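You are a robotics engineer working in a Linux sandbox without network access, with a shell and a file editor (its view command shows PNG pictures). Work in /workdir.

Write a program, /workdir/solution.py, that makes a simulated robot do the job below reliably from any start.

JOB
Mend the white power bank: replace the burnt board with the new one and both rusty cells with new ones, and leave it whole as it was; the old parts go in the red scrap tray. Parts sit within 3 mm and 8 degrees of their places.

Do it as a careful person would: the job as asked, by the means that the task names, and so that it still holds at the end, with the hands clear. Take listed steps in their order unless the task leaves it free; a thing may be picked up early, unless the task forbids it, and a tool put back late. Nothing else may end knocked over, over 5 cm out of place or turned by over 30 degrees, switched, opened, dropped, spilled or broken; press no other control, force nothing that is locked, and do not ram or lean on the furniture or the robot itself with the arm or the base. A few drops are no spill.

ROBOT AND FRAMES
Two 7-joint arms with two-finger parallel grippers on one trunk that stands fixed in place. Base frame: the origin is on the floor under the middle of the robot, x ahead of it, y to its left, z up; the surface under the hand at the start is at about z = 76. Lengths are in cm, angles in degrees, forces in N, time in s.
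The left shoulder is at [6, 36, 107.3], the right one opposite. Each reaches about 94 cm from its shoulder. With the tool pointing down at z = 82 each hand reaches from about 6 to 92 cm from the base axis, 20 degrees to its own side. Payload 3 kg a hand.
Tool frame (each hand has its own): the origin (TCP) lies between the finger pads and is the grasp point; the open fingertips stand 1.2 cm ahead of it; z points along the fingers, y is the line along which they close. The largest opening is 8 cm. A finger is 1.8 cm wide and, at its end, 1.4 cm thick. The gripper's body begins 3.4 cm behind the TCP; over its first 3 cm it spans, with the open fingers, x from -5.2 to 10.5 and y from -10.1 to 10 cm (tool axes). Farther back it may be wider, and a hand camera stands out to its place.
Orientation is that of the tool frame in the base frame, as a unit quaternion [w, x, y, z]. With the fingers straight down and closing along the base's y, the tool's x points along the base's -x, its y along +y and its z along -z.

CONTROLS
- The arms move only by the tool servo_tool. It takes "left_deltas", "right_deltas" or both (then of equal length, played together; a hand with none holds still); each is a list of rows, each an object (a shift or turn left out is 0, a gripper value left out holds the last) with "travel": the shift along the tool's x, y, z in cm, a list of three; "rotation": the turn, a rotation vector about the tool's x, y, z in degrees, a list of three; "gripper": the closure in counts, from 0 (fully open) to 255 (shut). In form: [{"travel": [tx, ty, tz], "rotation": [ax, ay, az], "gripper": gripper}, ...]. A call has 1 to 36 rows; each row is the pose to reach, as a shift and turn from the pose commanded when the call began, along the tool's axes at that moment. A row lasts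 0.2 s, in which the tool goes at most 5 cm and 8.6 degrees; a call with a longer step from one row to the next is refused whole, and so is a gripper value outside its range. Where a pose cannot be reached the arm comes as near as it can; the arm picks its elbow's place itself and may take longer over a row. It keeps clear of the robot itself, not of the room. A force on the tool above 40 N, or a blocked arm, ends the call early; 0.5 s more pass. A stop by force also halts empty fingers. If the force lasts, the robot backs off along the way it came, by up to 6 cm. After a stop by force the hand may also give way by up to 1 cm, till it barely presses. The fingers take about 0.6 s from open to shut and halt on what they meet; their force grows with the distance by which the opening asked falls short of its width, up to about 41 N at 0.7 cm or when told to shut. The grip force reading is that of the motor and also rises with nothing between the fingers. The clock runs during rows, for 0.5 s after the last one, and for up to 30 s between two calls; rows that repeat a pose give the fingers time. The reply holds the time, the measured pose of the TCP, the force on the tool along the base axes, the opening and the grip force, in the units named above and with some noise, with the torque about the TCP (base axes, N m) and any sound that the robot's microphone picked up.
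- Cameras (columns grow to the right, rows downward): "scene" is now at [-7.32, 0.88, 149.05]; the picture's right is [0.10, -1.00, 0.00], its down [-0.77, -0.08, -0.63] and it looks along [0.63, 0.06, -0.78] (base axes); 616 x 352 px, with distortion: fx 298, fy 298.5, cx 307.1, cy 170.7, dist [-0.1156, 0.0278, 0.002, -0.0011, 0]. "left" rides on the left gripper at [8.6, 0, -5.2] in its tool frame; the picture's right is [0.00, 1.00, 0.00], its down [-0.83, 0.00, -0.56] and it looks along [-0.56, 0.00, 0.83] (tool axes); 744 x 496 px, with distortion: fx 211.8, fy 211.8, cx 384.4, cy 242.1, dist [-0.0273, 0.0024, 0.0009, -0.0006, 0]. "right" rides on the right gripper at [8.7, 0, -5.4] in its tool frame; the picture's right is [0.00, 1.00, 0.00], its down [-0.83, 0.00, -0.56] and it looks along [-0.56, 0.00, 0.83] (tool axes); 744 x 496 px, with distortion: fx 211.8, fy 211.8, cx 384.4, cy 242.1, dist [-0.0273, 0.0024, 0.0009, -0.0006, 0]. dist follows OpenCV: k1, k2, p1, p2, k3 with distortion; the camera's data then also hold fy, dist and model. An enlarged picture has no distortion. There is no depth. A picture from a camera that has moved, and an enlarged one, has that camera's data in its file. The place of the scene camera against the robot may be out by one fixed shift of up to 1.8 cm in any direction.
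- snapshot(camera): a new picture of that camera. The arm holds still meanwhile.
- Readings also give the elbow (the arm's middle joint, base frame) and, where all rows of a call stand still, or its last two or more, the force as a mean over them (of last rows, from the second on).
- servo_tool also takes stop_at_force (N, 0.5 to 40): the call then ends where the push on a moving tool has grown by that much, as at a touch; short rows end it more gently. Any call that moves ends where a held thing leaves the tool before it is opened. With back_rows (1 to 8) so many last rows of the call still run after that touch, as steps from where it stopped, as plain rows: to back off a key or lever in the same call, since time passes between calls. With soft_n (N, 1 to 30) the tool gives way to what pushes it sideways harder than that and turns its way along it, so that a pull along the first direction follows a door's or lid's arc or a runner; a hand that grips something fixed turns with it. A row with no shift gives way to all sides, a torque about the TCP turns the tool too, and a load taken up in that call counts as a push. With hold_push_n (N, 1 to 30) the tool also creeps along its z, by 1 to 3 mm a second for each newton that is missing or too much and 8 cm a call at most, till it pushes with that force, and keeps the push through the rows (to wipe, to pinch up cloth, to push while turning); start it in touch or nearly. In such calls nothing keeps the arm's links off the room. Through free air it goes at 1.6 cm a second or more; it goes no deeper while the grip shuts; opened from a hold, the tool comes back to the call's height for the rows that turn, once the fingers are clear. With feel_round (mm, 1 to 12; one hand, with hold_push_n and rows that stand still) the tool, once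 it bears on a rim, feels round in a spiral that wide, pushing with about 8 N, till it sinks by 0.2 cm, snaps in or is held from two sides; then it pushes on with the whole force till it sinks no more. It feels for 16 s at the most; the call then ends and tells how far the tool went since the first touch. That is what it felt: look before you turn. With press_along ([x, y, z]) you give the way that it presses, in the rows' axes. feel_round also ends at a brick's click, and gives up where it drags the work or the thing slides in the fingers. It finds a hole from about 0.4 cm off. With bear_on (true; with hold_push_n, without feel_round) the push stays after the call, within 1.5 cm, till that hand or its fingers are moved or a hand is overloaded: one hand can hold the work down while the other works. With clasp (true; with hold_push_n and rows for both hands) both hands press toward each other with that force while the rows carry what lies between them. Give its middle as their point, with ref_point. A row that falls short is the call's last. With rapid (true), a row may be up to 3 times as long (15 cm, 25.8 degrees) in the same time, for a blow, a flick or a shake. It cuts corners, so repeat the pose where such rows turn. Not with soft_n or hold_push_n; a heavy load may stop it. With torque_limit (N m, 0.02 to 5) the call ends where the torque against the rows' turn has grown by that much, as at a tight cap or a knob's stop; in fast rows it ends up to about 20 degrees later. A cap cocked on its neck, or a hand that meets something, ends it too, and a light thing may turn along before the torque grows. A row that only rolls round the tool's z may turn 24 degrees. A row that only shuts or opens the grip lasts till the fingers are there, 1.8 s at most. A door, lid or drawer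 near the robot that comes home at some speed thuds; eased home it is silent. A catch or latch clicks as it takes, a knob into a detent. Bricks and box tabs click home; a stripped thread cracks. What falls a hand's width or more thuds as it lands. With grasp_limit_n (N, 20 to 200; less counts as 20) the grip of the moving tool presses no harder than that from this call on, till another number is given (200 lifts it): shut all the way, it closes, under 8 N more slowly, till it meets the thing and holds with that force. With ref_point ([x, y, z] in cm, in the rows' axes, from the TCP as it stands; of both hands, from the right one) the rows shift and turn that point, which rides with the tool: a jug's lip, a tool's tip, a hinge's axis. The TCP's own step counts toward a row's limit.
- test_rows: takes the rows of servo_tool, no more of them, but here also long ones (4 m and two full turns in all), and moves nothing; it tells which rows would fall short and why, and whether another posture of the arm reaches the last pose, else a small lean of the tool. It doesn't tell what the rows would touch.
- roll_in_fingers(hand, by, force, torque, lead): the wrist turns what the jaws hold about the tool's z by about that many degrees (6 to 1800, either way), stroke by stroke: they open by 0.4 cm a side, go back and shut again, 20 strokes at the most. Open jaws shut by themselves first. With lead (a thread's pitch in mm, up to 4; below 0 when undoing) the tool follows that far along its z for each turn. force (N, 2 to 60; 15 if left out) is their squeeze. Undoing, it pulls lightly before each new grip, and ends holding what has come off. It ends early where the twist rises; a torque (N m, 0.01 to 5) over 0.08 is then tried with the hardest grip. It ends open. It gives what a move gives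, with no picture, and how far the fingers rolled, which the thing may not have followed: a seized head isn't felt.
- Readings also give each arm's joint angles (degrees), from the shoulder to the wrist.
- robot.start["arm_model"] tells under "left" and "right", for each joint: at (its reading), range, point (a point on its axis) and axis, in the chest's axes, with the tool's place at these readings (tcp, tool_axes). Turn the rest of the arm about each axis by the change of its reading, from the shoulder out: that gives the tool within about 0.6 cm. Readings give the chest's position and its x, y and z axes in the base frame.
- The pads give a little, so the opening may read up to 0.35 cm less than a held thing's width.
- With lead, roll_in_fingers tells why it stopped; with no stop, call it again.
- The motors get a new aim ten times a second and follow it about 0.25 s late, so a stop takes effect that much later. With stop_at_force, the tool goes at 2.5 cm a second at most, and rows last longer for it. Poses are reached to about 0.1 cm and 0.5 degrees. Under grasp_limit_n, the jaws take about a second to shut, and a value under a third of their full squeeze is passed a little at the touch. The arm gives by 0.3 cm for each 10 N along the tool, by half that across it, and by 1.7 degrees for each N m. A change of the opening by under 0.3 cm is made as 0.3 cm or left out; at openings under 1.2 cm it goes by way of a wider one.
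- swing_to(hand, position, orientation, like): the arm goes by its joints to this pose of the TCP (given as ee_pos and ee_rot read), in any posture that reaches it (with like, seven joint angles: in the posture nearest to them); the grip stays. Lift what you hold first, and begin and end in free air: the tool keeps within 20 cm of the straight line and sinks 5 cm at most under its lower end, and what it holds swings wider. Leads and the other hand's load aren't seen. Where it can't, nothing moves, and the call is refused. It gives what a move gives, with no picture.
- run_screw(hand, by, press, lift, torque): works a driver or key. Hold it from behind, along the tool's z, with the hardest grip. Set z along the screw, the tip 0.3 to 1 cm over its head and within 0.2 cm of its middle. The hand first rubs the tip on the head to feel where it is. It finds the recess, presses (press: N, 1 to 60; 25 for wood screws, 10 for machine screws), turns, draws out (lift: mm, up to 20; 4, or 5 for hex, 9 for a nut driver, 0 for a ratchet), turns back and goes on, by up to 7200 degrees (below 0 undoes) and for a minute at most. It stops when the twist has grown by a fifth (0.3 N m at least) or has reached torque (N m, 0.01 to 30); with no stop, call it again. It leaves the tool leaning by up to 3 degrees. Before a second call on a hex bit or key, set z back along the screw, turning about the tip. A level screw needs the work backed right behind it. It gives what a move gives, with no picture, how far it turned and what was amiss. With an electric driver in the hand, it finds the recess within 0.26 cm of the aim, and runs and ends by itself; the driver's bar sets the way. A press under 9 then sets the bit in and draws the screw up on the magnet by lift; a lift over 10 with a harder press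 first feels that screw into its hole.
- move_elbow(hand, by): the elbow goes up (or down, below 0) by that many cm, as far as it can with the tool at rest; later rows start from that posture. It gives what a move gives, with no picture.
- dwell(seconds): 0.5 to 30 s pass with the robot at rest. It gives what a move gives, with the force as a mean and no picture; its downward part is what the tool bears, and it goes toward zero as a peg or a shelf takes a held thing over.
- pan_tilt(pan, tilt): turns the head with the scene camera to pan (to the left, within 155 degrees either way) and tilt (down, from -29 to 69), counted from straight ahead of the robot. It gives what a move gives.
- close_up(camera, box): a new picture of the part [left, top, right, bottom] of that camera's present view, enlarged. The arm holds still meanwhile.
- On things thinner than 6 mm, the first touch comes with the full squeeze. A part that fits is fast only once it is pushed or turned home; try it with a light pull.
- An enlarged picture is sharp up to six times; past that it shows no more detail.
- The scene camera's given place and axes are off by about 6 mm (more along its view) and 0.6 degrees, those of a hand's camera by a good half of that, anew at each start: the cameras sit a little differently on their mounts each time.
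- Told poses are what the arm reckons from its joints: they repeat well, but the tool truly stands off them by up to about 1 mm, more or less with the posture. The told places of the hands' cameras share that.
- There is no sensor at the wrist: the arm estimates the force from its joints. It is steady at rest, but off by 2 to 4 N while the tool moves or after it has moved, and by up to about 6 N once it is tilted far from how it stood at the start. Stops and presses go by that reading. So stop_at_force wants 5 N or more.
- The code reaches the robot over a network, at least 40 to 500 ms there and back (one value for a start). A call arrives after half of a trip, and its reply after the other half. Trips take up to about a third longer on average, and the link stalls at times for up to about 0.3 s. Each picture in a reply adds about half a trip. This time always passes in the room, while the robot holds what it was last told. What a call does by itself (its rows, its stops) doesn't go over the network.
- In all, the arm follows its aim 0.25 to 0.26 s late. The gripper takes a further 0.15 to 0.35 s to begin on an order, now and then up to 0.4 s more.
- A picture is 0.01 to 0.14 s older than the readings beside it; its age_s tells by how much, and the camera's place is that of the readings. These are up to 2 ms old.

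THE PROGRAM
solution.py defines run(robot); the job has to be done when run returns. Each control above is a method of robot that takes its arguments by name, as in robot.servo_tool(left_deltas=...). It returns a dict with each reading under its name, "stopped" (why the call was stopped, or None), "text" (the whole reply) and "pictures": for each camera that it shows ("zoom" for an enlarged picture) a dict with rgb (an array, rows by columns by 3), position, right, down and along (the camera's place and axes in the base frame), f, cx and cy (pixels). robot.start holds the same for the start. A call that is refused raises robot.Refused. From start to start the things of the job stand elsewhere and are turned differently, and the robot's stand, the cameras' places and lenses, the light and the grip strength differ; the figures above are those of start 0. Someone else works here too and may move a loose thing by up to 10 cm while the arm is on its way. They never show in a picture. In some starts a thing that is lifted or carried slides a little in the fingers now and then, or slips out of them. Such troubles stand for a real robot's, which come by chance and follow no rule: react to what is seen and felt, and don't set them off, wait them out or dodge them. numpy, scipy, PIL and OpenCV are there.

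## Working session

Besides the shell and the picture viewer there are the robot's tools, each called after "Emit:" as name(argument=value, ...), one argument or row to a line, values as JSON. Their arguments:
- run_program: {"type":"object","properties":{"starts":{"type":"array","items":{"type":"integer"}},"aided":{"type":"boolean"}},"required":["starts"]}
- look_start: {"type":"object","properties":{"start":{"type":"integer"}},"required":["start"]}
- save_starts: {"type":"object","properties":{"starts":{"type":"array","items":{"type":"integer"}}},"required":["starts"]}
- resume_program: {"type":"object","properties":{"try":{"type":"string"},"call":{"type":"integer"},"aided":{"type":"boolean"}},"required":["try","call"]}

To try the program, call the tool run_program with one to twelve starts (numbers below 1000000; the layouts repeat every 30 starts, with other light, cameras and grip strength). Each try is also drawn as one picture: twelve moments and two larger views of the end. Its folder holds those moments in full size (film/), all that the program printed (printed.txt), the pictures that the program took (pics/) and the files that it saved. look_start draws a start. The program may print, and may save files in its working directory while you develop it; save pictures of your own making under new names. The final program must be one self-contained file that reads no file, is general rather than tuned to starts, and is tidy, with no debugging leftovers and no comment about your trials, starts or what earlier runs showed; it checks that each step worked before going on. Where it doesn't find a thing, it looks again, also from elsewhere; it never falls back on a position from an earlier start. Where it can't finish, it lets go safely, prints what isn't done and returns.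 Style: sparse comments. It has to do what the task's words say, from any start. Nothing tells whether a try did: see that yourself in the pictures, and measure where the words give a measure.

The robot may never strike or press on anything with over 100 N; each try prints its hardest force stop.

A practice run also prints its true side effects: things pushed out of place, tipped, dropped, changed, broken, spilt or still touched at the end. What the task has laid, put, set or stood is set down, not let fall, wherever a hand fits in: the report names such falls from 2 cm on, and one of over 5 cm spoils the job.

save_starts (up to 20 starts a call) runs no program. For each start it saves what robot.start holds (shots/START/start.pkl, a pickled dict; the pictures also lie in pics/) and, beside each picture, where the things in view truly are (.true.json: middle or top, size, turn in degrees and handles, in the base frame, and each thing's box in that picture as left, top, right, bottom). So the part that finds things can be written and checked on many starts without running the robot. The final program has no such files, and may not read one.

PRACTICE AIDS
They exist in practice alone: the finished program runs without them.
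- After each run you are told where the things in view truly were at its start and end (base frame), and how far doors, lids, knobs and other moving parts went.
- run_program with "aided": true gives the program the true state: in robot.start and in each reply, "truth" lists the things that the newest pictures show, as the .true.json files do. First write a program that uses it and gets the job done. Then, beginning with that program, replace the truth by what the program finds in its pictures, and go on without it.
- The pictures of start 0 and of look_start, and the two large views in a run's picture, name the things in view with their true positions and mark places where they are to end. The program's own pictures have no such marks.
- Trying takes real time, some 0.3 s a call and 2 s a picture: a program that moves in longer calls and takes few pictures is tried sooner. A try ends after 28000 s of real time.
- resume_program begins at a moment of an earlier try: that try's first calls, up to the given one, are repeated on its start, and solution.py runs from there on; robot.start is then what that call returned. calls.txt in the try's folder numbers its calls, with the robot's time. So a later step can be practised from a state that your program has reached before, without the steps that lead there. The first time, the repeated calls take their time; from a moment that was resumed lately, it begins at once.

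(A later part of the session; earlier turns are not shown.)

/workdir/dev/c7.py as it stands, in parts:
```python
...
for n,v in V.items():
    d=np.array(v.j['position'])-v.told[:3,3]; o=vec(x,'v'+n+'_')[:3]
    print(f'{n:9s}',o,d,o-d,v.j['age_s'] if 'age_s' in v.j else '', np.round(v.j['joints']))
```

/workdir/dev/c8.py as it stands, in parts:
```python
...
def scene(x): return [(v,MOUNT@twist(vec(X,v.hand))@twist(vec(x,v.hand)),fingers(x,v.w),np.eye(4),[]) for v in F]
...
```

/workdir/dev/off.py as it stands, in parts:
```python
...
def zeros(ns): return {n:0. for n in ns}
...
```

View /workdir/pics/m.png

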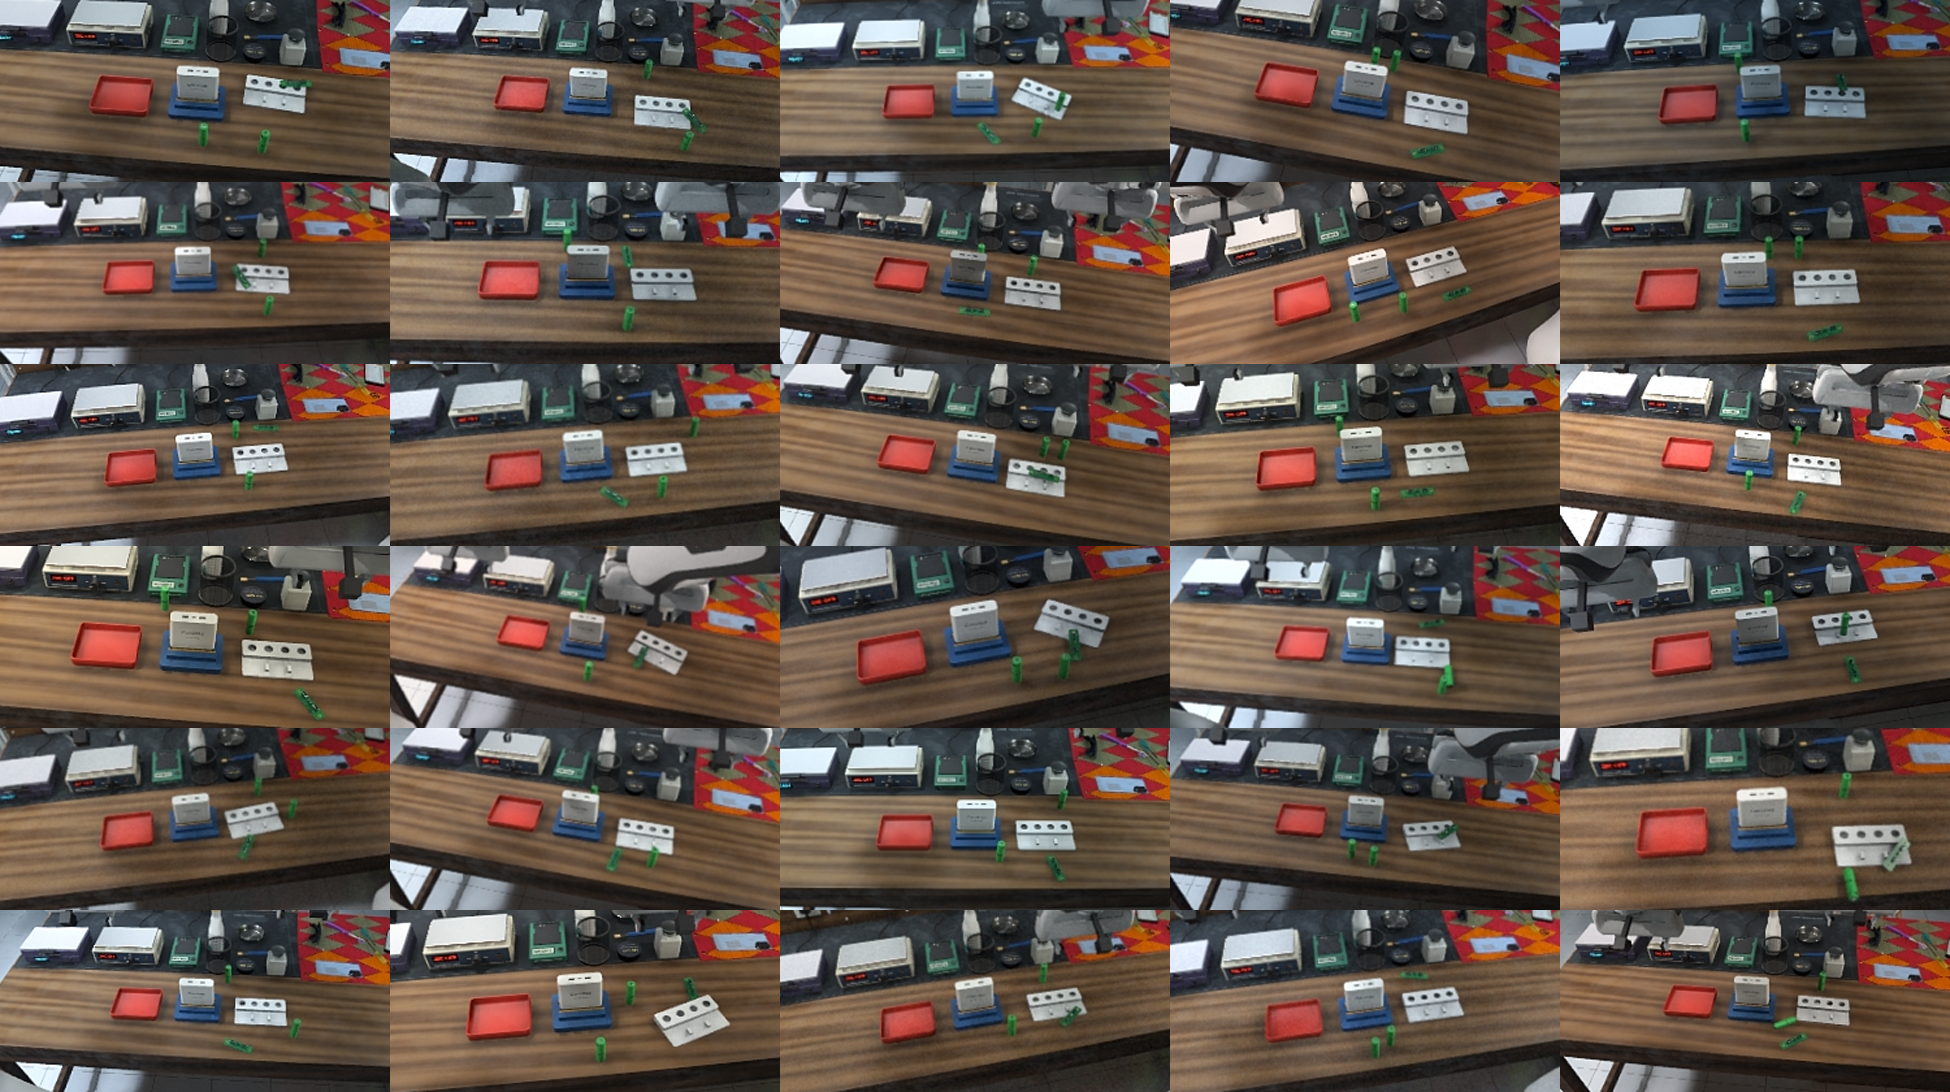

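```bash
cd /workdir; cat > dev/p1_geom.py <<'EOF'
"""Mends the power bank: new board, new cells, old parts into the scrap tray."""
from dataclasses import dataclass, field

import cv2
import numpy as np
from scipy import ndimage
from scipy.spatial import cKDTree
from scipy.spatial.transform import Rotation

BENCH = 76.0
random = np.random.default_rng(0)


class Trouble(Exception):
    pass


# ---------------------------------------------------------------- poses

def pose(p=(0, 0, 0), R=np.eye(3)):
    p, R = np.asarray(p, float), np.asarray(R, float)
    T = np.zeros(np.broadcast_shapes(p.shape[:-1], R.shape[:-2]) + (4, 4))
    T[..., :3, :3], T[..., :3, 3], T[..., 3, 3] = R, p, 1
    return T


def shift(x=0.0, y=0.0, z=0.0):
    return pose((x, y, z))


def twist(v):
    """Pose from a shift and a rotation vector in degrees."""
    v = np.array(v, float)
    return pose(v[..., :3], Rotation.from_rotvec(v[..., 3:], degrees=True).as_matrix())


def untwist(T):
    return np.r_[T[:3, 3], Rotation.from_matrix(T[:3, :3]).as_rotvec(degrees=True)]


def turn(x=0.0, y=0.0, z=0.0):
    return twist((0, 0, 0, x, y, z))


def inv(T):
    return pose(-T[:3, :3].T @ T[:3, 3], T[:3, :3].T)


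def apply(T, P):
    return np.asarray(P, float) @ T[:3, :3].T + T[:3, 3]


def nudge(T, centre, v):
    """T shifted and turned by v about a centre, along the axes that T is given in."""
    return pose(centre) @ twist(v) @ pose(-np.asarray(centre)) @ T


def norm(v):
    return np.linalg.norm(v, axis=-1)


def unit(v):
    return v / (norm(v)[..., None] + 1e-12)


def heading(T):
    return np.degrees(np.arctan2(T[1, 0], T[0, 0]))


def lean(T):
    return np.degrees(np.arccos(np.clip(T[2, 2], -1, 1)))


def wrap(degrees):
    return (degrees + 180) % 360 - 180


def grid(*axes):
    return np.stack(np.meshgrid(*axes, indexing='ij'), -1).reshape(-1, len(axes))


# ---------------------------------------------------------------- shapes

class Solid:
    """A convex stack of rounded rectangles: (z, half length, half width, corner radius, x, y)."""

    def __init__(self, rings, mark=False, seen=True):
        steps = 6 if max(ring[3] for ring in rings) > 0 else 0
        corner = np.repeat(np.arange(4), steps + 1)
        a = np.radians(90 * corner + np.tile(np.linspace(0, 90, steps + 1), 4))
        sx, sy = np.array([1, -1, -1, 1])[corner], np.array([1, 1, -1, -1])[corner]
        V = np.array([np.c_[x + sx * (hx - r + 1e-4) + r * np.cos(a), y + sy * (hy - r + 1e-4) + r * np.sin(a),
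                            np.full(len(a), z)] for z, hx, hy, r, x, y in rings])
        up, ahead = np.array([0, 0, 1.0]), np.roll(V, -1, 1)
        side = unit(np.cross(ahead[:-1] - V[:-1], V[1:] - V[:-1]))
        cap = np.broadcast_to(up, (1,) + V.shape[1:])
        faces = np.concatenate([-cap, side, cap])

        def rows(*parts):
            return np.concatenate([part.reshape(-1, 3) for part in parts])

        self.a, self.b = rows(V, V[:-1]), rows(ahead, V[1:])
        self.left, self.right = rows(faces[:-1], side), rows(faces[1:], np.roll(side, 1, 1))
        self.sharp = (self.left * self.right).sum(1) < 0.8
        self.corners = rows(V)
        self.normals = rows(side, up, -up)
        self.offsets = (self.normals * rows(V[:-1], V[-1, 0], V[0, 0])).sum(1)
        self.mark, self.seen = mark, seen

    def edges(self, eye):
        sight = unit(eye - self.a)
        left, right = (sight * self.left).sum(1) > 0, (sight * self.right).sum(1) > 0
        shown = sight[:, 2] > 0.2 if self.mark else (left != right) | (left & self.sharp)
        return self.a[shown], self.b[shown]

    def hides(self, eye, P, grow):
        rate = (P - eye) @ self.normals.T
        t = (self.offsets + grow - self.normals @ eye) / np.where(rate == 0, 1e-12, rate)
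        return np.where(rate < 0, t, 0).max(1).clip(0) < np.where(rate >= 0, t, 1).min(1).clip(None, 1)


def block(hx, hy, z0, z1, r=0.0, x=0.0, y=0.0, seen=True):
    return Solid([(z0, hx, hy, r, x, y), (z1, hx, hy, r, x, y)], seen=seen)


def lathe(profile, x=0.0):
    return Solid([(z, r, r, r, x, 0) for z, r in profile])


def outline(hx, hy, z, r, x=0.0):
    return Solid([(z, hx, hy, r, x, 0)], mark=True)


def circle(r, z, x=0.0):
    return outline(r, r, z, r, x)


def skin(solids, gap=0.4):
    """Points spread over the solids."""
    points = []
    for solid in solids:
        if not solid.mark:
            low, high = solid.corners.min(0), solid.corners.max(0)
            P = grid(*[np.linspace(a, b, int((b - a) / gap) + 2) for a, b in zip(low, high)])
            outside = (P @ solid.normals.T - solid.offsets).max(1)
            points += [P[(outside < 0.01) & (outside > -gap / 2)], solid.corners]
    return np.concatenate(points)
EOF
cat > dev/p2_models.py <<'EOF'


# ---------------------------------------------------------------- colours

def ramp(value, low, high):
    return np.clip((value - low) / (high - low), 0, 1)


def green(r, g, b):
    return ramp(g - np.maximum(r, b), 0.05, 0.22)


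def blue(r, g, b):
    return ramp(b - r, 0.25, 0.45) * ramp(b - g, 0.08, 0.2)


def red(r, g, b):
    return ramp(r - g, 0.45, 0.65) * ramp(b - g, -0.4, -0.25)


def orange(r, g, b):
    return ramp(r - b, 0.85, 1.15) * ramp(g - b, 0.35, 0.55)


def white(r, g, b):
    return ramp(np.ptp([r, g, b], axis=0), 0.3, 0.18) * ramp(g, 3.9, 4.3)


def rust(r, g, b):
    return ramp(r - g, 0.25, 0.4) * ramp(b - g, -0.1, -0.22)


def dark(r, g, b):
    return ramp(np.maximum(r, b), 4.3, 3.9)


# ---------------------------------------------------------------- the hand

DOWN = turn(y=180)
HAND = np.array([[-2.3, -10.2, -6, 2.3, 10.2, -3.4], [-3.2, -10.2, -10.7, 3.2, 10.2, -6],
                 [-5.2, -1.8, -8.4, 0, 1.8, -4.5], [7, -2, -9, 11.3, 2, -4.7], [0, -2, -10, 7, 2, -7.3],
                 [-7, -7, -16, 7, 7, -11], [-9.5, -9.5, -29, 9.5, 9.5, -16]])


def fingers(width):
    def piece(sign, *rings, seen=True):
        return Solid([(z, hx, (far - near) / 2, 0, 0, sign * (width + near + far) / 2)
                      for z, hx, near, far in rings], seen=seen)

    solids = []
    for sign in (-1, 1):
        for near, far in ((0, 0.943), (0.943, 1.413)):
            solids.append(piece(sign, (-0.493, 0.878, near, far), (1.026, 0.878, near, far), (1.22, 0.53, near, far)))
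        solids += [piece(sign, (-1.9, 1.005, 1.585, 2.335), (-0.538, 0.905, 0.802, 1.56)),
                   piece(sign, (-3.4, 1.1, 0.6, 2.7), (-1.9, 1.05, 1.3, 2.6), seen=False)]
    return solids + [block(2.2, 10.2, -3.9, -3.4, seen=False)]


# ---------------------------------------------------------------- the things

@dataclass(eq=False)
class Grip:
    pose: np.ndarray
    width: float
    opening: float
    cost: float = 0.0
    exact: bool = True


@dataclass(eq=False)
class Kind:
    """Origin in the middle of the underside, x along the length, z up."""
    solids: list
    probes: list
    rests: list
    grips: list = field(default_factory=list)
    spins: tuple = (0, 180)

    def __post_init__(self):
        self.skin = skin(self.solids)
        self.middle = (self.skin.min(0) + self.skin.max(0)) / 2


def grip(x, z, width, opening, pitch=0, spin=0, cost=0.0):
    return Grip(shift(x, 0, z) @ turn(z=spin) @ DOWN @ turn(y=pitch), width, opening,
                cost + abs(pitch) / 15, exact=pitch == spin == 0)


def hoop(hx, hy, heights, count=12):
    a = np.linspace(0, 2 * np.pi, count, endpoint=False)
    ring = np.c_[np.cos(a), np.sin(a)]
    if hx != hy:
        ring = np.clip(ring * [1.1, 2.2], -1, 1)
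    return np.concatenate([np.c_[ring * [hx, hy], np.full(count, z)] for z in heights])


def pairs(make):
    return [solid for sign in (-1, 1) for solid in make(sign)]


SLOTS = (-3.15, -1.05, 1.05, 3.15)
CELL_SEAT, SHELL_SEAT, SPACER_SEAT, BOARD_SEAT = 2.8, 3.6, 8.9, 9.78
TRAY_FLOOR = 0.4

VICE = [block(6.58, 5.18, 0, 1.82, 1.0), block(4.7, 1.455, 1.82, 3.6, 0.9, seen=False),
        block(4.39, 1.2, 3.6, 4.1, 0.7, seen=False),
        *pairs(lambda s: [block(5.16, 0.762, 1.82, 3.18, y=s * 2.508), block(4.99, 0.145, 1.82, 3.19, y=s * 1.6)])]
CELL_SOLIDS = [lathe([(0, 0.92), (6.31, 0.92), (6.39, 0.84)]), circle(0.39, 6.48)]
BOARD_SOLIDS = [block(4.0, 1.1, 0, 0.14, 0.3), block(0.43, 0.137, 0.14, 1.175),
                *pairs(lambda s: [block(0.646, 0.266, 0.14, 1.175, x=s * 1.7),
                                  circle(0.256, 0.14, s * 3.24), circle(0.345, 0.14, s * 3.24)])]
CELL_CORE, CELL_HALO = hoop(0.6, 0.6, (0.3, 2.2, 4.2, 6.1), 6), hoop(1.6, 1.6, (-0.6, 2, 4.5, 7.1), 8)
BOARD_CORE = grid(np.linspace(-3.7, 3.7, 8), (-0.85, 0.85), (0.14,))
BOARD_HALO = hoop(4.6, 1.7, (0.1,), 20)
CELL_GRIPS = [grip(0, 5.7, 1.75, 3.4, pitch) for pitch in (0, -20, 20, -35, 35, -50, 50, -65, 65)]
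BOARD_GRIPS = [grip(0, 1.6, 0.24, 1.6),
               *[grip(x, 1.6 + abs(pitch) / 250, 0.5, 1.8, pitch, cost=1)
                 for x in (-1.7, 1.7) for pitch in (0, -15, 15, -30, 30)],
               *[grip(0, 1.6 + abs(pitch) / 250, 4.65, 6, pitch, 90, cost=2) for pitch in (0, -15, 15, -30, 30)]]
UPRIGHT, LYING = turn(), turn(y=90)

CELL = Kind(CELL_SOLIDS, [(green, CELL_CORE, 1.5), (green, CELL_HALO, -1)],
            [UPRIGHT, LYING], CELL_GRIPS, tuple(range(0, 360, 15)))
RUSTY = Kind(CELL_SOLIDS, [(rust, CELL_CORE, 1.5), (rust, CELL_HALO, -1)],
             [UPRIGHT, LYING], CELL_GRIPS, CELL.spins)
BOARD = Kind(BOARD_SOLIDS, [(green, BOARD_CORE, 1.3), (green, BOARD_HALO, -0.7),
                            (green, grid((-2, -1.4, 1.4, 2), (0,), (1.17,)), -0.3)], [UPRIGHT], BOARD_GRIPS)
BURNT = Kind(BOARD_SOLIDS, [(dark, BOARD_CORE, 1.2), (dark, BOARD_HALO, -1)], [UPRIGHT], BOARD_GRIPS)
SPACER = Kind([block(4.335, 1.18, 0, 0.88, 0.7),
               *pairs(lambda s: [lathe([(0.88, 0.165), (1.22, 0.165), (1.48, 0.08)], s * 3.24)])],
              [(orange, hoop(3.9, 0.9, (0.2, 0.7)), 1.3), (orange, hoop(5, 1.9, (0.4,), 20), -1)],
              [UPRIGHT], [grip(0, 1.35, 2.3, 4)])
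SHELL = Kind([block(4.7, 1.455, 0, 7.69, 0.91), outline(0.425, 0.136, 7.69, 0.05),
              *pairs(lambda s: [outline(0.636, 0.266, 7.69, 0.05, s * 1.7)])],
             [(white, hoop(4.2, 1.1, (0.4, 3.8, 7.3)), 1.5), (white, hoop(5.5, 2.3, (-0.8, 3.8, 8.5)), -1)],
             [UPRIGHT], [grip(0, 6.6, 2.85, 5)])
TRAY = Kind([block(7, 5.5, 0, TRAY_FLOOR), *pairs(lambda s: [block(7, 0.2, 0, 2.5, y=s * 5.3),
                                                             block(0.2, 5.5, 0, 2.5, x=s * 6.8)])],
            [(red, hoop(6.4, 4.9, (2.0,), 32), 1), (red, hoop(7.9, 6.4, (2.0,), 32), -1)], [UPRIGHT])
BANK = Kind(VICE, [(blue, grid((-5.8, -2, 2, 5.8), (-4.5, -2.6, 2.6, 4.5), (2.0,)), 1),
                   (blue, hoop(7.8, 6.4, (1.0,), 20), -0.5),
                   (white, hoop(3.9, 0.9, (5, 8, 10.8)), 0.5)], [UPRIGHT])


@dataclass(eq=False)
class Thing:
    name: str
    kind: Kind
    T: np.ndarray = None
    mounted: bool = False

    @property
    def centre(self):
        return apply(self.T, self.kind.middle)
EOF
cat > dev/p3_vision.py <<'EOF'


# ---------------------------------------------------------------- pictures

def camera_pose(picture):
    axes = np.c_[picture['right'], picture['down'], picture['along']]
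    return pose(picture['position'], Rotation.from_matrix(axes).as_matrix())


class View:
    def __init__(self, picture, T=None, tool=None, blockers=()):
        self.f, self.centre = picture['f'], np.array([picture['cx'], picture['cy']], float)
        self.T = camera_pose(picture) if T is None else T
        self.tool, self.blockers = tool, list(blockers)
        self.rgb = np.ascontiguousarray(picture['rgb'])
        if picture.get('dist') is not None:
            K = np.array([[self.f, 0, self.centre[0]], [0, picture['fy'], self.centre[1]], [0, 0, 1]])
            self.rgb = cv2.undistort(self.rgb, K, np.array(picture['dist'], float))
        self.size = np.array(self.rgb.shape[1::-1])
        self.soft = cv2.GaussianBlur(16 * np.sqrt(self.rgb.astype(np.float32)), (0, 0), 0.7)
        self.masks = {}

    def project(self, Q):
        return Q[..., :2] / np.maximum(Q[..., 2:], 0.5) * self.f + self.centre

    def pixels(self, P):
        return self.project(apply(inv(self.T), P))

    def inside(self, u, margin=0):
        return ((u >= margin) & (u <= self.size - 1 - margin)).all(-1)

    def cover(self, bodies, grow=3):
        covered = np.zeros(self.rgb.shape[:2], np.uint8)
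        for solids, T in bodies:
            for solid in solids:
                u = self.pixels(apply(T, solid.corners)).clip(-5000, 5000)
                cv2.fillConvexPoly(covered, cv2.convexHull(u.round().astype(np.int32)), 1)
        return cv2.dilate(covered, np.ones((2 * grow + 1,) * 2, np.uint8)) > 0

    def mask(self, colour):
        """How much each pixel has this colour; NaN where something known is in the way."""
        if colour not in self.masks:
            logs = np.log((self.soft / 16) ** 2 + 6).transpose(2, 0, 1)
            self.masks[colour] = np.where(self.cover(self.blockers), np.nan, colour(*logs)).astype(np.float32)
        return self.masks[colour]

    def read(self, image, P):
        u = self.pixels(P).astype(np.float32)
        return cv2.remap(image, u[..., 0], u[..., 1], cv2.INTER_LINEAR, borderValue=(np.nan,) * 4)


# ---------------------------------------------------------------- finding things by colour

def shade(views, colour, P, doubt=0.5):
    """Mean of a colour at the points P over the views that see them."""
    values = np.array([view.read(view.mask(colour), P) for view in views])
    return np.nansum(values, 0) / np.maximum(np.isfinite(values).sum(0), doubt)


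def likeness(kind, views, poses):
    score = 0
    for colour, points, weight in kind.probes:
        P = points @ poses[:, :3, :3].transpose(0, 2, 1) + poses[:, None, :3, 3]
        score = score + weight * shade(views, colour, P, min(2, len(views))).mean(1)
    return score


def resting(kind, rest, v):
    """Poses for rows of (x, y, height of the lowest point, tilt about x, tilt about y, heading)."""
    T = twist(v * [0, 0, 0, 1, 1, 0]) @ twist(v * [0, 0, 0, 0, 0, 1]) @ rest @ pose(-kind.middle)
    corners = np.concatenate([solid.corners for solid in kind.solids])
    T[:, 2, 3] = BENCH + v[:, 2] - (T[:, 2, :3] @ corners.T).min(1)
    T[:, :2, 3] += v[:, :2]
    return T


def find(kind, views, places, loose=True):
    """The pose near one of the places that best fits the colours, and its score."""
    colour, core, _ = kind.probes[0]
    best = (-1, None)
    for rest in kind.rests:
        height = (apply(resting(kind, rest, np.zeros((1, 6)))[0], core)[:, 2]).mean()
        likely = places
        if np.ptp(core, axis=0)[1] < 3:
            P = np.stack([np.c_[places, np.full(len(places), height + lift)] for lift in (0, 0.8, 1.6)])
            likely = places[shade(views, colour, P, min(2, len(views))).max(0) > 0.3]
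        if len(likely) == 0:
            continue
        count = int(np.clip(6 * len(likely), 1500, 24000))
        v = np.c_[likely[random.integers(len(likely), size=count)], random.uniform(0, 1.5 * loose, count),
                  np.zeros((count, 2)), random.uniform(-180, 180, count)]
        for scale in np.geomspace(1, 0.08, 9):
            v[:, 2] = v[:, 2].clip(0, 3)
            score = likeness(kind, views, resting(kind, rest, v)) - 0.002 * norm(v[:, 3:5]) - 0.02 * v[:, 2]
            order = np.argsort(-score)[:int(15 + 100 * scale)]
            best = max(best, (score[order[0]], resting(kind, rest, v[order[:1]])[0]), key=lambda pair: pair[0])
            v = v[order[random.integers(len(order), size=800)]]
            v += scale * random.normal(size=v.shape) * [0.5, 0.5, 0.4 * loose, 8 * loose, 8 * loose, 12]
    return best


# ---------------------------------------------------------------- fitting models to edges

def rims(view, solids, T, blockers):
    """Visible points on the edges of solids that lie at T in the camera's frame, and the edges' directions."""
    eye, points, ways = inv(T)[:3, 3], [np.zeros((0, 3))], [np.zeros((0, 3))]
    for solid in solids:
        a, b = solid.edges(eye)
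        if solid.seen and len(a):
            length = norm(view.project(apply(T, b)) - view.project(apply(T, a))).clip(1e-6, 900)
            ends = np.cumsum(length)
            along = np.arange(3, ends[-1], 6)
            k = np.searchsorted(ends, along)
            P = b[k] - (b - a)[k] * ((ends[k] - along) / length[k])[:, None]
            shown = view.inside(view.project(apply(T, P)), 4)
            for other in solids:
                if other is not solid and not other.mark:
                    shown &= ~other.hides(eye, P, -0.01)
            points.append(P[shown])
            ways.append(unit(b - a)[k][shown])
    P, D = np.concatenate(points), np.concatenate(ways)
    for others, there in [*blockers, *view.blockers]:
        camera = inv(there) @ view.T
        for other in others:
            if not other.mark:
                shown = ~other.hides(camera[:3, 3], apply(camera @ T, P), 0.03)
                P, D = P[shown], D[shown]
    return P, D


def profiles(view, u, normal, reach):
    """Strength and exact place of the picture's edges along each normal."""
    steps = np.arange(-reach - 1, reach + 2)
    at = (u[:, None] + normal[:, None] * steps[:, None]).astype(np.float32)
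    gx, gy = (cv2.remap(cv2.Sobel(view.soft, -1, dx, 1 - dx, scale=1 / 8), at[..., 0], at[..., 1], cv2.INTER_CUBIC)
              for dx in (1, 0))
    nx, ny = normal.T[:, :, None, None]
    across, along = norm(gx * nx + gy * ny), norm(gx * ny - gy * nx)
    a, b, c = across[:, :-2], across[:, 1:-1], across[:, 2:]
    peak = (b >= a) & (b > c) & (b > 1.2) & (b > 2 * along[:, 1:-1])
    return np.where(peak, b / (b + 3), 0), steps[1:-1] + np.where(peak, (a - c) / (a - 2 * b + c - 1e-6) / 2, 0)


def hunt(J, strength, start):
    """The step (in spreads) that lays most model edges on edges of the picture."""
    count, reach = len(J), strength.shape[1] // 2
    cloud = start * random.normal(size=(2500, J.shape[1]))
    cloud[0] = 0
    for blur in np.geomspace(max(reach / 12, 1.5), 1.0, 7):
        table = np.tanh(ndimage.gaussian_filter1d(strength, blur, mode='constant') * blur * 2.5)
        at = (cloud @ J.T + reach + 0.5).clip(0, 2 * reach).astype(int)
        score = table[np.arange(count), at].mean(1) - 0.002 * (cloud ** 2).sum(1)
        kept = cloud[np.argsort(-score)[:40]]
        scatter = np.linalg.inv(J.T @ J / count / (0.6 * blur) ** 2 + np.eye(J.shape[1]) / (0.4 * start) ** 2)
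        cloud = kept[random.integers(40, size=1000)]
        cloud = np.r_[kept, cloud + random.normal(size=cloud.shape) @ np.linalg.cholesky(scatter).T]
    return kept[0]


def fit(scene, spread, blockers=()):
    """Fits x, where scene(x) lists (view, solids, their pose in the camera's frame).

    Returns x and, for each item, the share of the model's edges that the picture shows.
    """
    spread = np.array(spread, float)
    x = np.zeros(len(spread))
    for start in (1, 0.25, 0, 0):
        items = scene(x * spread)
        moved = [scene((x + 1e-3 * step) * spread) for step in np.eye(len(x))]
        found = []
        for i, (view, solids, T) in enumerate(items):
            P, D = rims(view, solids, T, blockers)
            u = view.project(apply(T, P))
            normal = unit(view.project(apply(T, P + 0.01 * D)) - u)[:, ::-1] * [1, -1]
            J = np.array([((view.project(apply(other[i][2], P)) - u) * normal).sum(1) for other in moved]).T * 1e3
            found.append((view, u, normal, J))
        J = np.concatenate([item[3] for item in found])
        if len(J) < 30:
            return x * spread, np.zeros(len(items))
        reach = int(min(5 + 2.5 * start * norm(J).max(), 200))
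        strength, place = map(np.concatenate, zip(*[profiles(*item[:3], reach) for item in found if len(item[1])]))
        some = random.permutation(len(J))[:500]
        step = hunt(J[some], strength[some], start) if start else np.zeros(len(x))
        for blur in (2, 1.5, 1, 0.8, 0.8):
            off = place - (J @ step)[:, None]
            weight = strength * np.exp(-0.5 * (off / blur) ** 2)
            pick = np.arange(len(J)), weight.argmax(1)
            off, weight = off[pick], weight[pick]
            step = step + np.linalg.solve(J.T * weight @ J + 4 * np.eye(len(x)), J.T * weight @ off - 4 * (x + step))
        x = x + step
    hits = np.split((abs(off) < 1.3) & (weight > 0), np.cumsum([len(item[1]) for item in found])[:-1])
    return x * spread, np.array([hit.sum() / max(len(hit), 20) for hit in hits])


def fit_pose(views, solids, T, centre, spread, blockers=(), axes=np.eye(4)):
    """Refines the pose T; the spread counts along the given axes and about the centre."""
    frame = pose(centre, axes[:3, :3])

    def moved(x):
        return frame @ twist(x) @ inv(frame) @ T

    x, shares = fit(lambda x: [(view, solids, inv(view.T) @ moved(x)) for view in views], spread, blockers)
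    return moved(x), shares.min()
EOF
cat > dev/off2.py <<'EOF'
import sys,json,glob,pickle,time,os
for p in sorted(glob.glob('/workdir/dev/p[1-9]_*.py')): exec(compile(open(p).read(),p,'exec'))
np.set_printoptions(precision=3,suppress=True,linewidth=200)
def draw(v,items,scale=1,text=''):
    im=cv2.resize(v.rgb[:,:,::-1],None,fx=scale,fy=scale,interpolation=cv2.INTER_CUBIC)
    for solids,T in items:
        P,_=rims(v,solids,inv(v.T)@T,[i for i in items if i[0] is not solids])
        for u in (v.pixels(apply(T,P))+0.5)*scale-0.5: cv2.circle(im,(int(u[0]*16),int(u[1]*16)),12,(255,0,255),-1,cv2.LINE_AA,4)
    cv2.putText(im,text,(4,14),0,0.5,(0,255,255),1)
    return im
def sheet(ims,cols,path='/workdir/pics/m.png',sc=1):
    ims=[cv2.resize(i,None,fx=sc,fy=sc,interpolation=cv2.INTER_AREA) for i in ims]
    h=max(i.shape[0] for i in ims); w=max(i.shape[1] for i in ims); M=np.zeros((-(-len(ims)//cols)*h,cols*w,3),np.uint8)
    for k,i in enumerate(ims): M[k//cols*h:k//cols*h+i.shape[0],k%cols*w:k%cols*w+i.shape[1]]=i if i.ndim==3 else i[...,None]
    cv2.imwrite(path,M)
def loadpic(path):
    j=json.load(open(path+'.json')); j['rgb']=cv2.imread(path+'.png')[:,:,::-1].copy(); return j
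def truths(s):
    seen={}
    for c in ('scene','left','right'):
        for t in json.load(open(f'/workdir/shots/{s%30}/pics/000_{c}.true.json'))['things']: seen[(t['name'],tuple(t.get('centre',t.get('top'))))]=t
    return list(seen.values())
EOF
cat > dev/t1.py <<'EOF'
exec(open('/workdir/dev/off2.py').read())
R='/workdir/runs/012_start0/'
MOUNT=pose((8.64,0,-5.38),Rotation.from_matrix(np.c_[[0,1,0],[-0.8268,0,-0.5625],[-0.5625,0,0.8268]]).as_matrix())
X=pickle.load(open('/workdir/dev/dims.pkl','rb'))
MT={h:MOUNT@twist([X[f'{h}{i}']*(57.296 if i>2 else 1) for i in range(6)]) for h in ('left','right')}
MT['left']=MT['left']@shift(-0.033)
def L(n):
    p=loadpic(R+n); tool=pose(p['ee_pos'],camera_pose(p)[:3,:3]@MOUNT[:3,:3].T)
    v=View(p,tool@MT[p['hand']],tool,[(fingers(p['w']),tool)]); v.w=p['w']; return v
if __name__=='__main__':
    for h in ('left','right'):
        V=[L(f'fing_{h}_{w}') for w in (8,4,1.2)]; F=[fingers(v.w) for v in V]
        for v in V: v.blockers=[]
        for use in ([0,1,2],[0,2],[1]):
            t=time.time(); E=[]
            for k in range(10):
                M0=MT[h]@twist(random.normal(size=6)*[.45,.45,.45,.3,.3,.3])
                x,sh=fit(lambda x:[(V[i],F[i],inv(M0@twist(x))) for i in use],[.5,.5,.5,.3,.3,.3])
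                E.append(np.r_[untwist(inv(MT[h])@M0@twist(x)),sh.min()])
            E=np.array(E); print(h,use,round((time.time()-t)/10,2),'s',np.median(E,0),E.std(0),(E[:,6]<0.9*E[:,6].max()).sum())
    t=time.time()
    for s in range(30):
        st=pickle.load(open(f'shots/{s}/start.pkl','rb')); V=[View(p) for p in st['pictures'].values()]
        sc,T=find(BANK,V,grid(np.arange(25,90,1.),np.arange(-45,45,1.)),False)
        c=[t for t in truths(s) if t['name']=='white outer shell'][0]['centre']
        print(s,round(sc,2),(T[:2,3]-c[:2]).round(1),round(wrap(2*heading(T)+180)/2),end=' | ')
    print(time.time()-t)
EOF
python3 dev/t1.py
```

```text
left [0, 1, 2] 0.5 s [ 0.026 -0.004  0.004 -0.017 -0.137  0.183  0.803] [0.001 0.004 0.002 0.022 0.006 0.004 0.006] 0
left [0, 2] 0.39 s [ 0.028  0.002  0.003  0.037 -0.146  0.187  0.792] [0.022 0.849 0.066 0.095 0.176 0.097 0.136] 1
left [1] 0.22 s [ 0.017 -0.002  0.002 -0.006 -0.118  0.165  0.829] [0.21  0.551 0.808 0.155 0.114 0.175 0.254] 3
right [0, 1, 2] 0.51 s [ 0.015 -0.002 -0.005  0.015 -0.073  0.002  0.743] [0.001 0.004 0.002 0.029 0.006 0.003 0.005] 0
right [0, 2] 0.39 s [ 0.016  0.004 -0.007  0.052 -0.073  0.024  0.764] [0.002 0.009 0.004 0.058 0.01  0.007 0.006] 0
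right [1] 0.23 s [ 0.019 -0.009 -0.005 -0.023 -0.171  0.009  0.754] [0.073 0.598 0.059 0.135 0.094 0.144 0.199] 2
0 1.28 [ 0.5 -0.4] 0 | 1 1.27 [ 0.  -0.6] 1 | 2 1.3 [0.1 0.4] 0 | 3 1.19 [0.3 0.5] 4 | 4 1.16 [ 0.5 -0.7] -4 | 5 1.16 [0.1 0.3] 2 | 6 1.14 [ 0.1 -0.2] 1 | 7 1.03 [-0.6  1.6] 1 | 8 1.11 [ 0.2 -0.6] -1 | 9 1.14 [-0.5  1.3] 0 | 10 1.31 [ 0.3 -0. ] 0 | 11 1.19 [ 0.1 -0.2] 1 | 12 1.24 [-0.1  0.3] 3 | 13 1.12 [0.6 1. ] 0 | 14 1.07 [0.5 1.1] 0 | 15 1.15 [0.2 0.4] 5 | 16 1.19 [0.6 0. ] 1 | 17 1.21 [ 0.1 -0. ] 0 | 18 1.28 [ 0.5 -0.1] 1 | 19 1.04 [ 0.5 -0.6] 0 | 20 1.2 [0.4 0.6] 1 | 21 1.09 [0.5 1.5] 1 | 22 1.12 [-0.1  0.2] 0 | 23 1.22 [ 0.4 -0. ] 2 | 24 1.24 [ 0.2 -0.8] -3 | 25 1.19 [ 0.4 -0.8] -2 | 26 1.15 [0.4 0.8] 4 | 27 1.26 [-0.2  0.4] -1 | 28 1.26 [-0.   0.6] -1 | 29 1.2 [0.4 0.4] 5 | 20.052922010421753
```

```bash
cd /workdir; cat > dev/p4_arm.py <<'EOF'


# ---------------------------------------------------------------- an arm

def stance(T, middle=0.0):
    """A tool pose as place, tilt from straight down, and spin counted round the wrist's middle."""
    tilt = unit(np.cross([0, 0, -1.0], T[:3, 2])) * (180 - lean(T))
    return np.r_[T[:3, 3], tilt[:2], middle + wrap(heading(turn(*-tilt) @ T @ DOWN) - middle)]


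def tool_pose(x, y, z, tilt_x=0.0, tilt_y=0.0, spin=0.0):
    return shift(x, y, z) @ turn(tilt_x, tilt_y) @ turn(z=spin) @ DOWN


class Arm:
    def __init__(self, robot, side):
        self.robot, self.side = robot, side
        self.sign = 1 if side == 'left' else -1
        self.middle = -75 * self.sign
        self.rest = tool_pose(42, 48 * self.sign, 107)
        self.read(robot.start)
        self.lens = robot.start['pictures'][side]
        self.mount = self.told_mount = inv(self.at) @ camera_pose(self.lens)
        self.finger_views = []
        self.load = self.hold = None

    def read(self, reply):
        w, x, y, z = reply[self.side + '_ee_rot']
        self.at = pose(reply[self.side + '_ee_pos'], Rotation.from_quat([x, y, z, w]).as_matrix())
        self.width = reply[self.side + '_gripper_width']
        self.stopped, self.text = reply.get('stopped'), reply.get('text', '')

    def rows(self, goals, pace, swivel):
        path, rows = [stance(T, self.middle) for T in (self.at, *goals)], []
        for a, b in zip(path, path[1:]):
            d = b - a
            count = int(max(norm(d[:3]) / pace, (norm(d[3:5]) + abs(d[5])) / swivel)) + 1
            for k in range(1, count + 1):
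                v = untwist(inv(self.at) @ tool_pose(*(a + d * k / count)))
                rows.append({'travel': v[:3].tolist(), 'rotation': v[3:].tolist()})
        return rows

    def servo(self, rows, **options):
        self.read(self.robot.servo_tool(**{self.side + '_deltas': rows}, **options))

    def miss(self, T):
        v = untwist(inv(self.at) @ T)
        return max(norm(v[:3]), norm(v[3:]) / 8)

    def go(self, T, pace=4.5, touch=None, within=0.6):
        """Moves straight to T; False if a touch or anything else ended the move early."""
        options, tries = {'stop_at_force': touch} if touch else {}, 0
        for _ in range(12):
            rows = self.rows([T], pace, 8)
            if len(rows) > 21:
                self.servo(rows[:21], **options)
            else:
                self.servo(rows + rows[-1:] * (2 if within < 0.5 else 0), **options)
                tries += 1
            if self.stopped:
                return False
            if self.miss(T) < within or tries == 3:
                break
        return self.miss(T) < 0.6

    def reaches(self, *goals):
        rows = self.rows(goals, 60, 60)
        return 'fall short' not in self.robot.test_rows(**{self.side + '_deltas': rows})['text']

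    def jaws(self, width):
        self.servo([{'gripper': int(round(255 * (1 - width / 8)))}] * 2)

    def close_up(self, box):
        picture = self.robot.close_up(camera=self.side, box=[int(v) for v in box])['pictures']['zoom']
        self.at = pose(self.at[:3, 3], (camera_pose(picture) @ inv(self.told_mount))[:3, :3])
        return View(picture, self.at @ self.mount, self.at, [(fingers(self.width), self.at)])

    def look(self, P, border=12):
        """A picture that just takes in the points P."""
        Q = apply(inv(self.at @ self.mount), P)
        flat = Q[:, :2] / Q[:, 2:].clip(2)
        bend = 1 + self.lens['dist'][0] * (flat ** 2).sum(1, keepdims=True).clip(0, 3)
        u = flat * bend * self.lens['f'] + [self.lens['cx'], self.lens['cy']]
        size = np.array(self.lens['rgb'].shape[1::-1])
        u = u.clip(0, size)
        half = size / 2 * np.clip(((np.ptp(u, axis=0) + 2 * border) / size).max(), 0.18, 1)
        middle = ((u.min(0) + u.max(0)) / 2).clip(half, size - half)
        return self.close_up(np.r_[middle - half, middle + half])

    def overview(self):
        """The part of the picture that the fingers leave free."""
        cx, cy, f = self.lens['cx'], self.lens['cy'], self.lens['f']
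        return self.close_up([cx - f, max(0, cy - 1.14 * f), cx + f, cy + 0.19 * f])

    def finger_scene(self, mount):
        return [(view, solids, inv(mount)) for view, solids in self.finger_views]

    def find_camera(self):
        """Learns from its own fingers where the camera really sits."""
        self.finger_views = []
        for width in (4, 1.4, 8):
            self.jaws(width)
            view = self.look(apply(self.at, grid((-1, 1), (-width / 2 - 1.5, width / 2 + 1.5), (-1, 1.3))), 25)
            view.blockers = []
            self.finger_views.append((view, fingers(self.width)))
        fits = [fit(lambda x: self.finger_scene(self.told_mount @ twist(x)), [spread] * 3 + [0.3] * 3)
                for spread in (0.3, 0.45, 0.6)]
        x, shares = max(fits, key=lambda result: result[1].sum())
        self.mount = self.told_mount @ twist(x)
        return shares.min() > 0.5
EOF
cat > dev/e8.py <<'EOF'
import pickle,time
np.set_printoptions(precision=3,suppress=True,linewidth=200)
def run(robot):
    t0=time.time()
    A={s:Arm(robot,s) for s in ('left','right')}
    sc,B=find(BANK,[View(p) for p in robot.start['pictures'].values()],grid(np.arange(25,90,1.),np.arange(-45,45,1.)),False)
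    print(sc,B[:3,3],time.time()-t0)
    out={'views':[],'B':B,'truth':robot.start['truth']}
    for a in A.values():
        print(a.side,a.find_camera(),untwist(inv(a.told_mount)@a.mount),time.time()-t0)
    A['left'].go(A['left'].rest)
    for s in ('right','left'):
        a=A[s]
        for dx,dy in ((-8.5,24),(-8.5,14),(-8.5,4),(-.5,4),(-.5,14),(-.5,24)):
            T=tool_pose(B[0,3]+dx,B[1,3]+a.sign*dy,106); a.go(T,within=0.3); v=a.overview()
            print(s,untwist(inv(T)@a.at))
            out['views'].append((s,dict(rgb=v.rgb,f=v.f,cx=v.centre[0],cy=v.centre[1]),v.tool))
        out[s]=(a.told_mount,a.mount,[(dict(rgb=v.rgb,f=v.f,cx=v.centre[0],cy=v.centre[1]),sol[0].corners[:,1].max()*-2) for v,sol in a.finger_views])
        if s=='left':
            t=time.time(); print(a.reaches(tool_pose(B[0,3],B[1,3],90,0,0,-90)),time.time()-t)
            t=time.time(); print(robot.test_rows(left_deltas=a.rows([tool_pose(85,-30,80,0,0,-90)],60,60))['text'],time.time()-t)
            t=time.time(); print(robot.test_rows(left_deltas=a.rows([tool_pose(B[0,3],B[1,3],90,0,0,-240),tool_pose(B[0,3],B[1,3],90,0,0,90)],60,60))['text'],time.time()-t)
            T=tool_pose(B[0,3],B[1,3],97,0,0,-90); a.go(T); print(untwist(inv(T)@a.at))
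            for d in ((0,0,0),(0,0,0),(0.05,0,0),(0.05,0.03,0),(0.03,0.03,0),(0,0,0.03),(0.1,-0.1,0),(0,0,-3)):
                G=shift(*d)@T; a.servo(a.rows([G],4,8)[:]+a.rows([G],4,8)[-1:]*2); print(d,untwist(inv(G)@a.at))
        else: a.go(a.rest)
    print(time.time()-t0)
    pickle.dump(out,open('survey.pkl','wb'))
EOF
cat dev/p[1-4]_*.py dev/e8.py > solution.py
```

```text
(no output)
```

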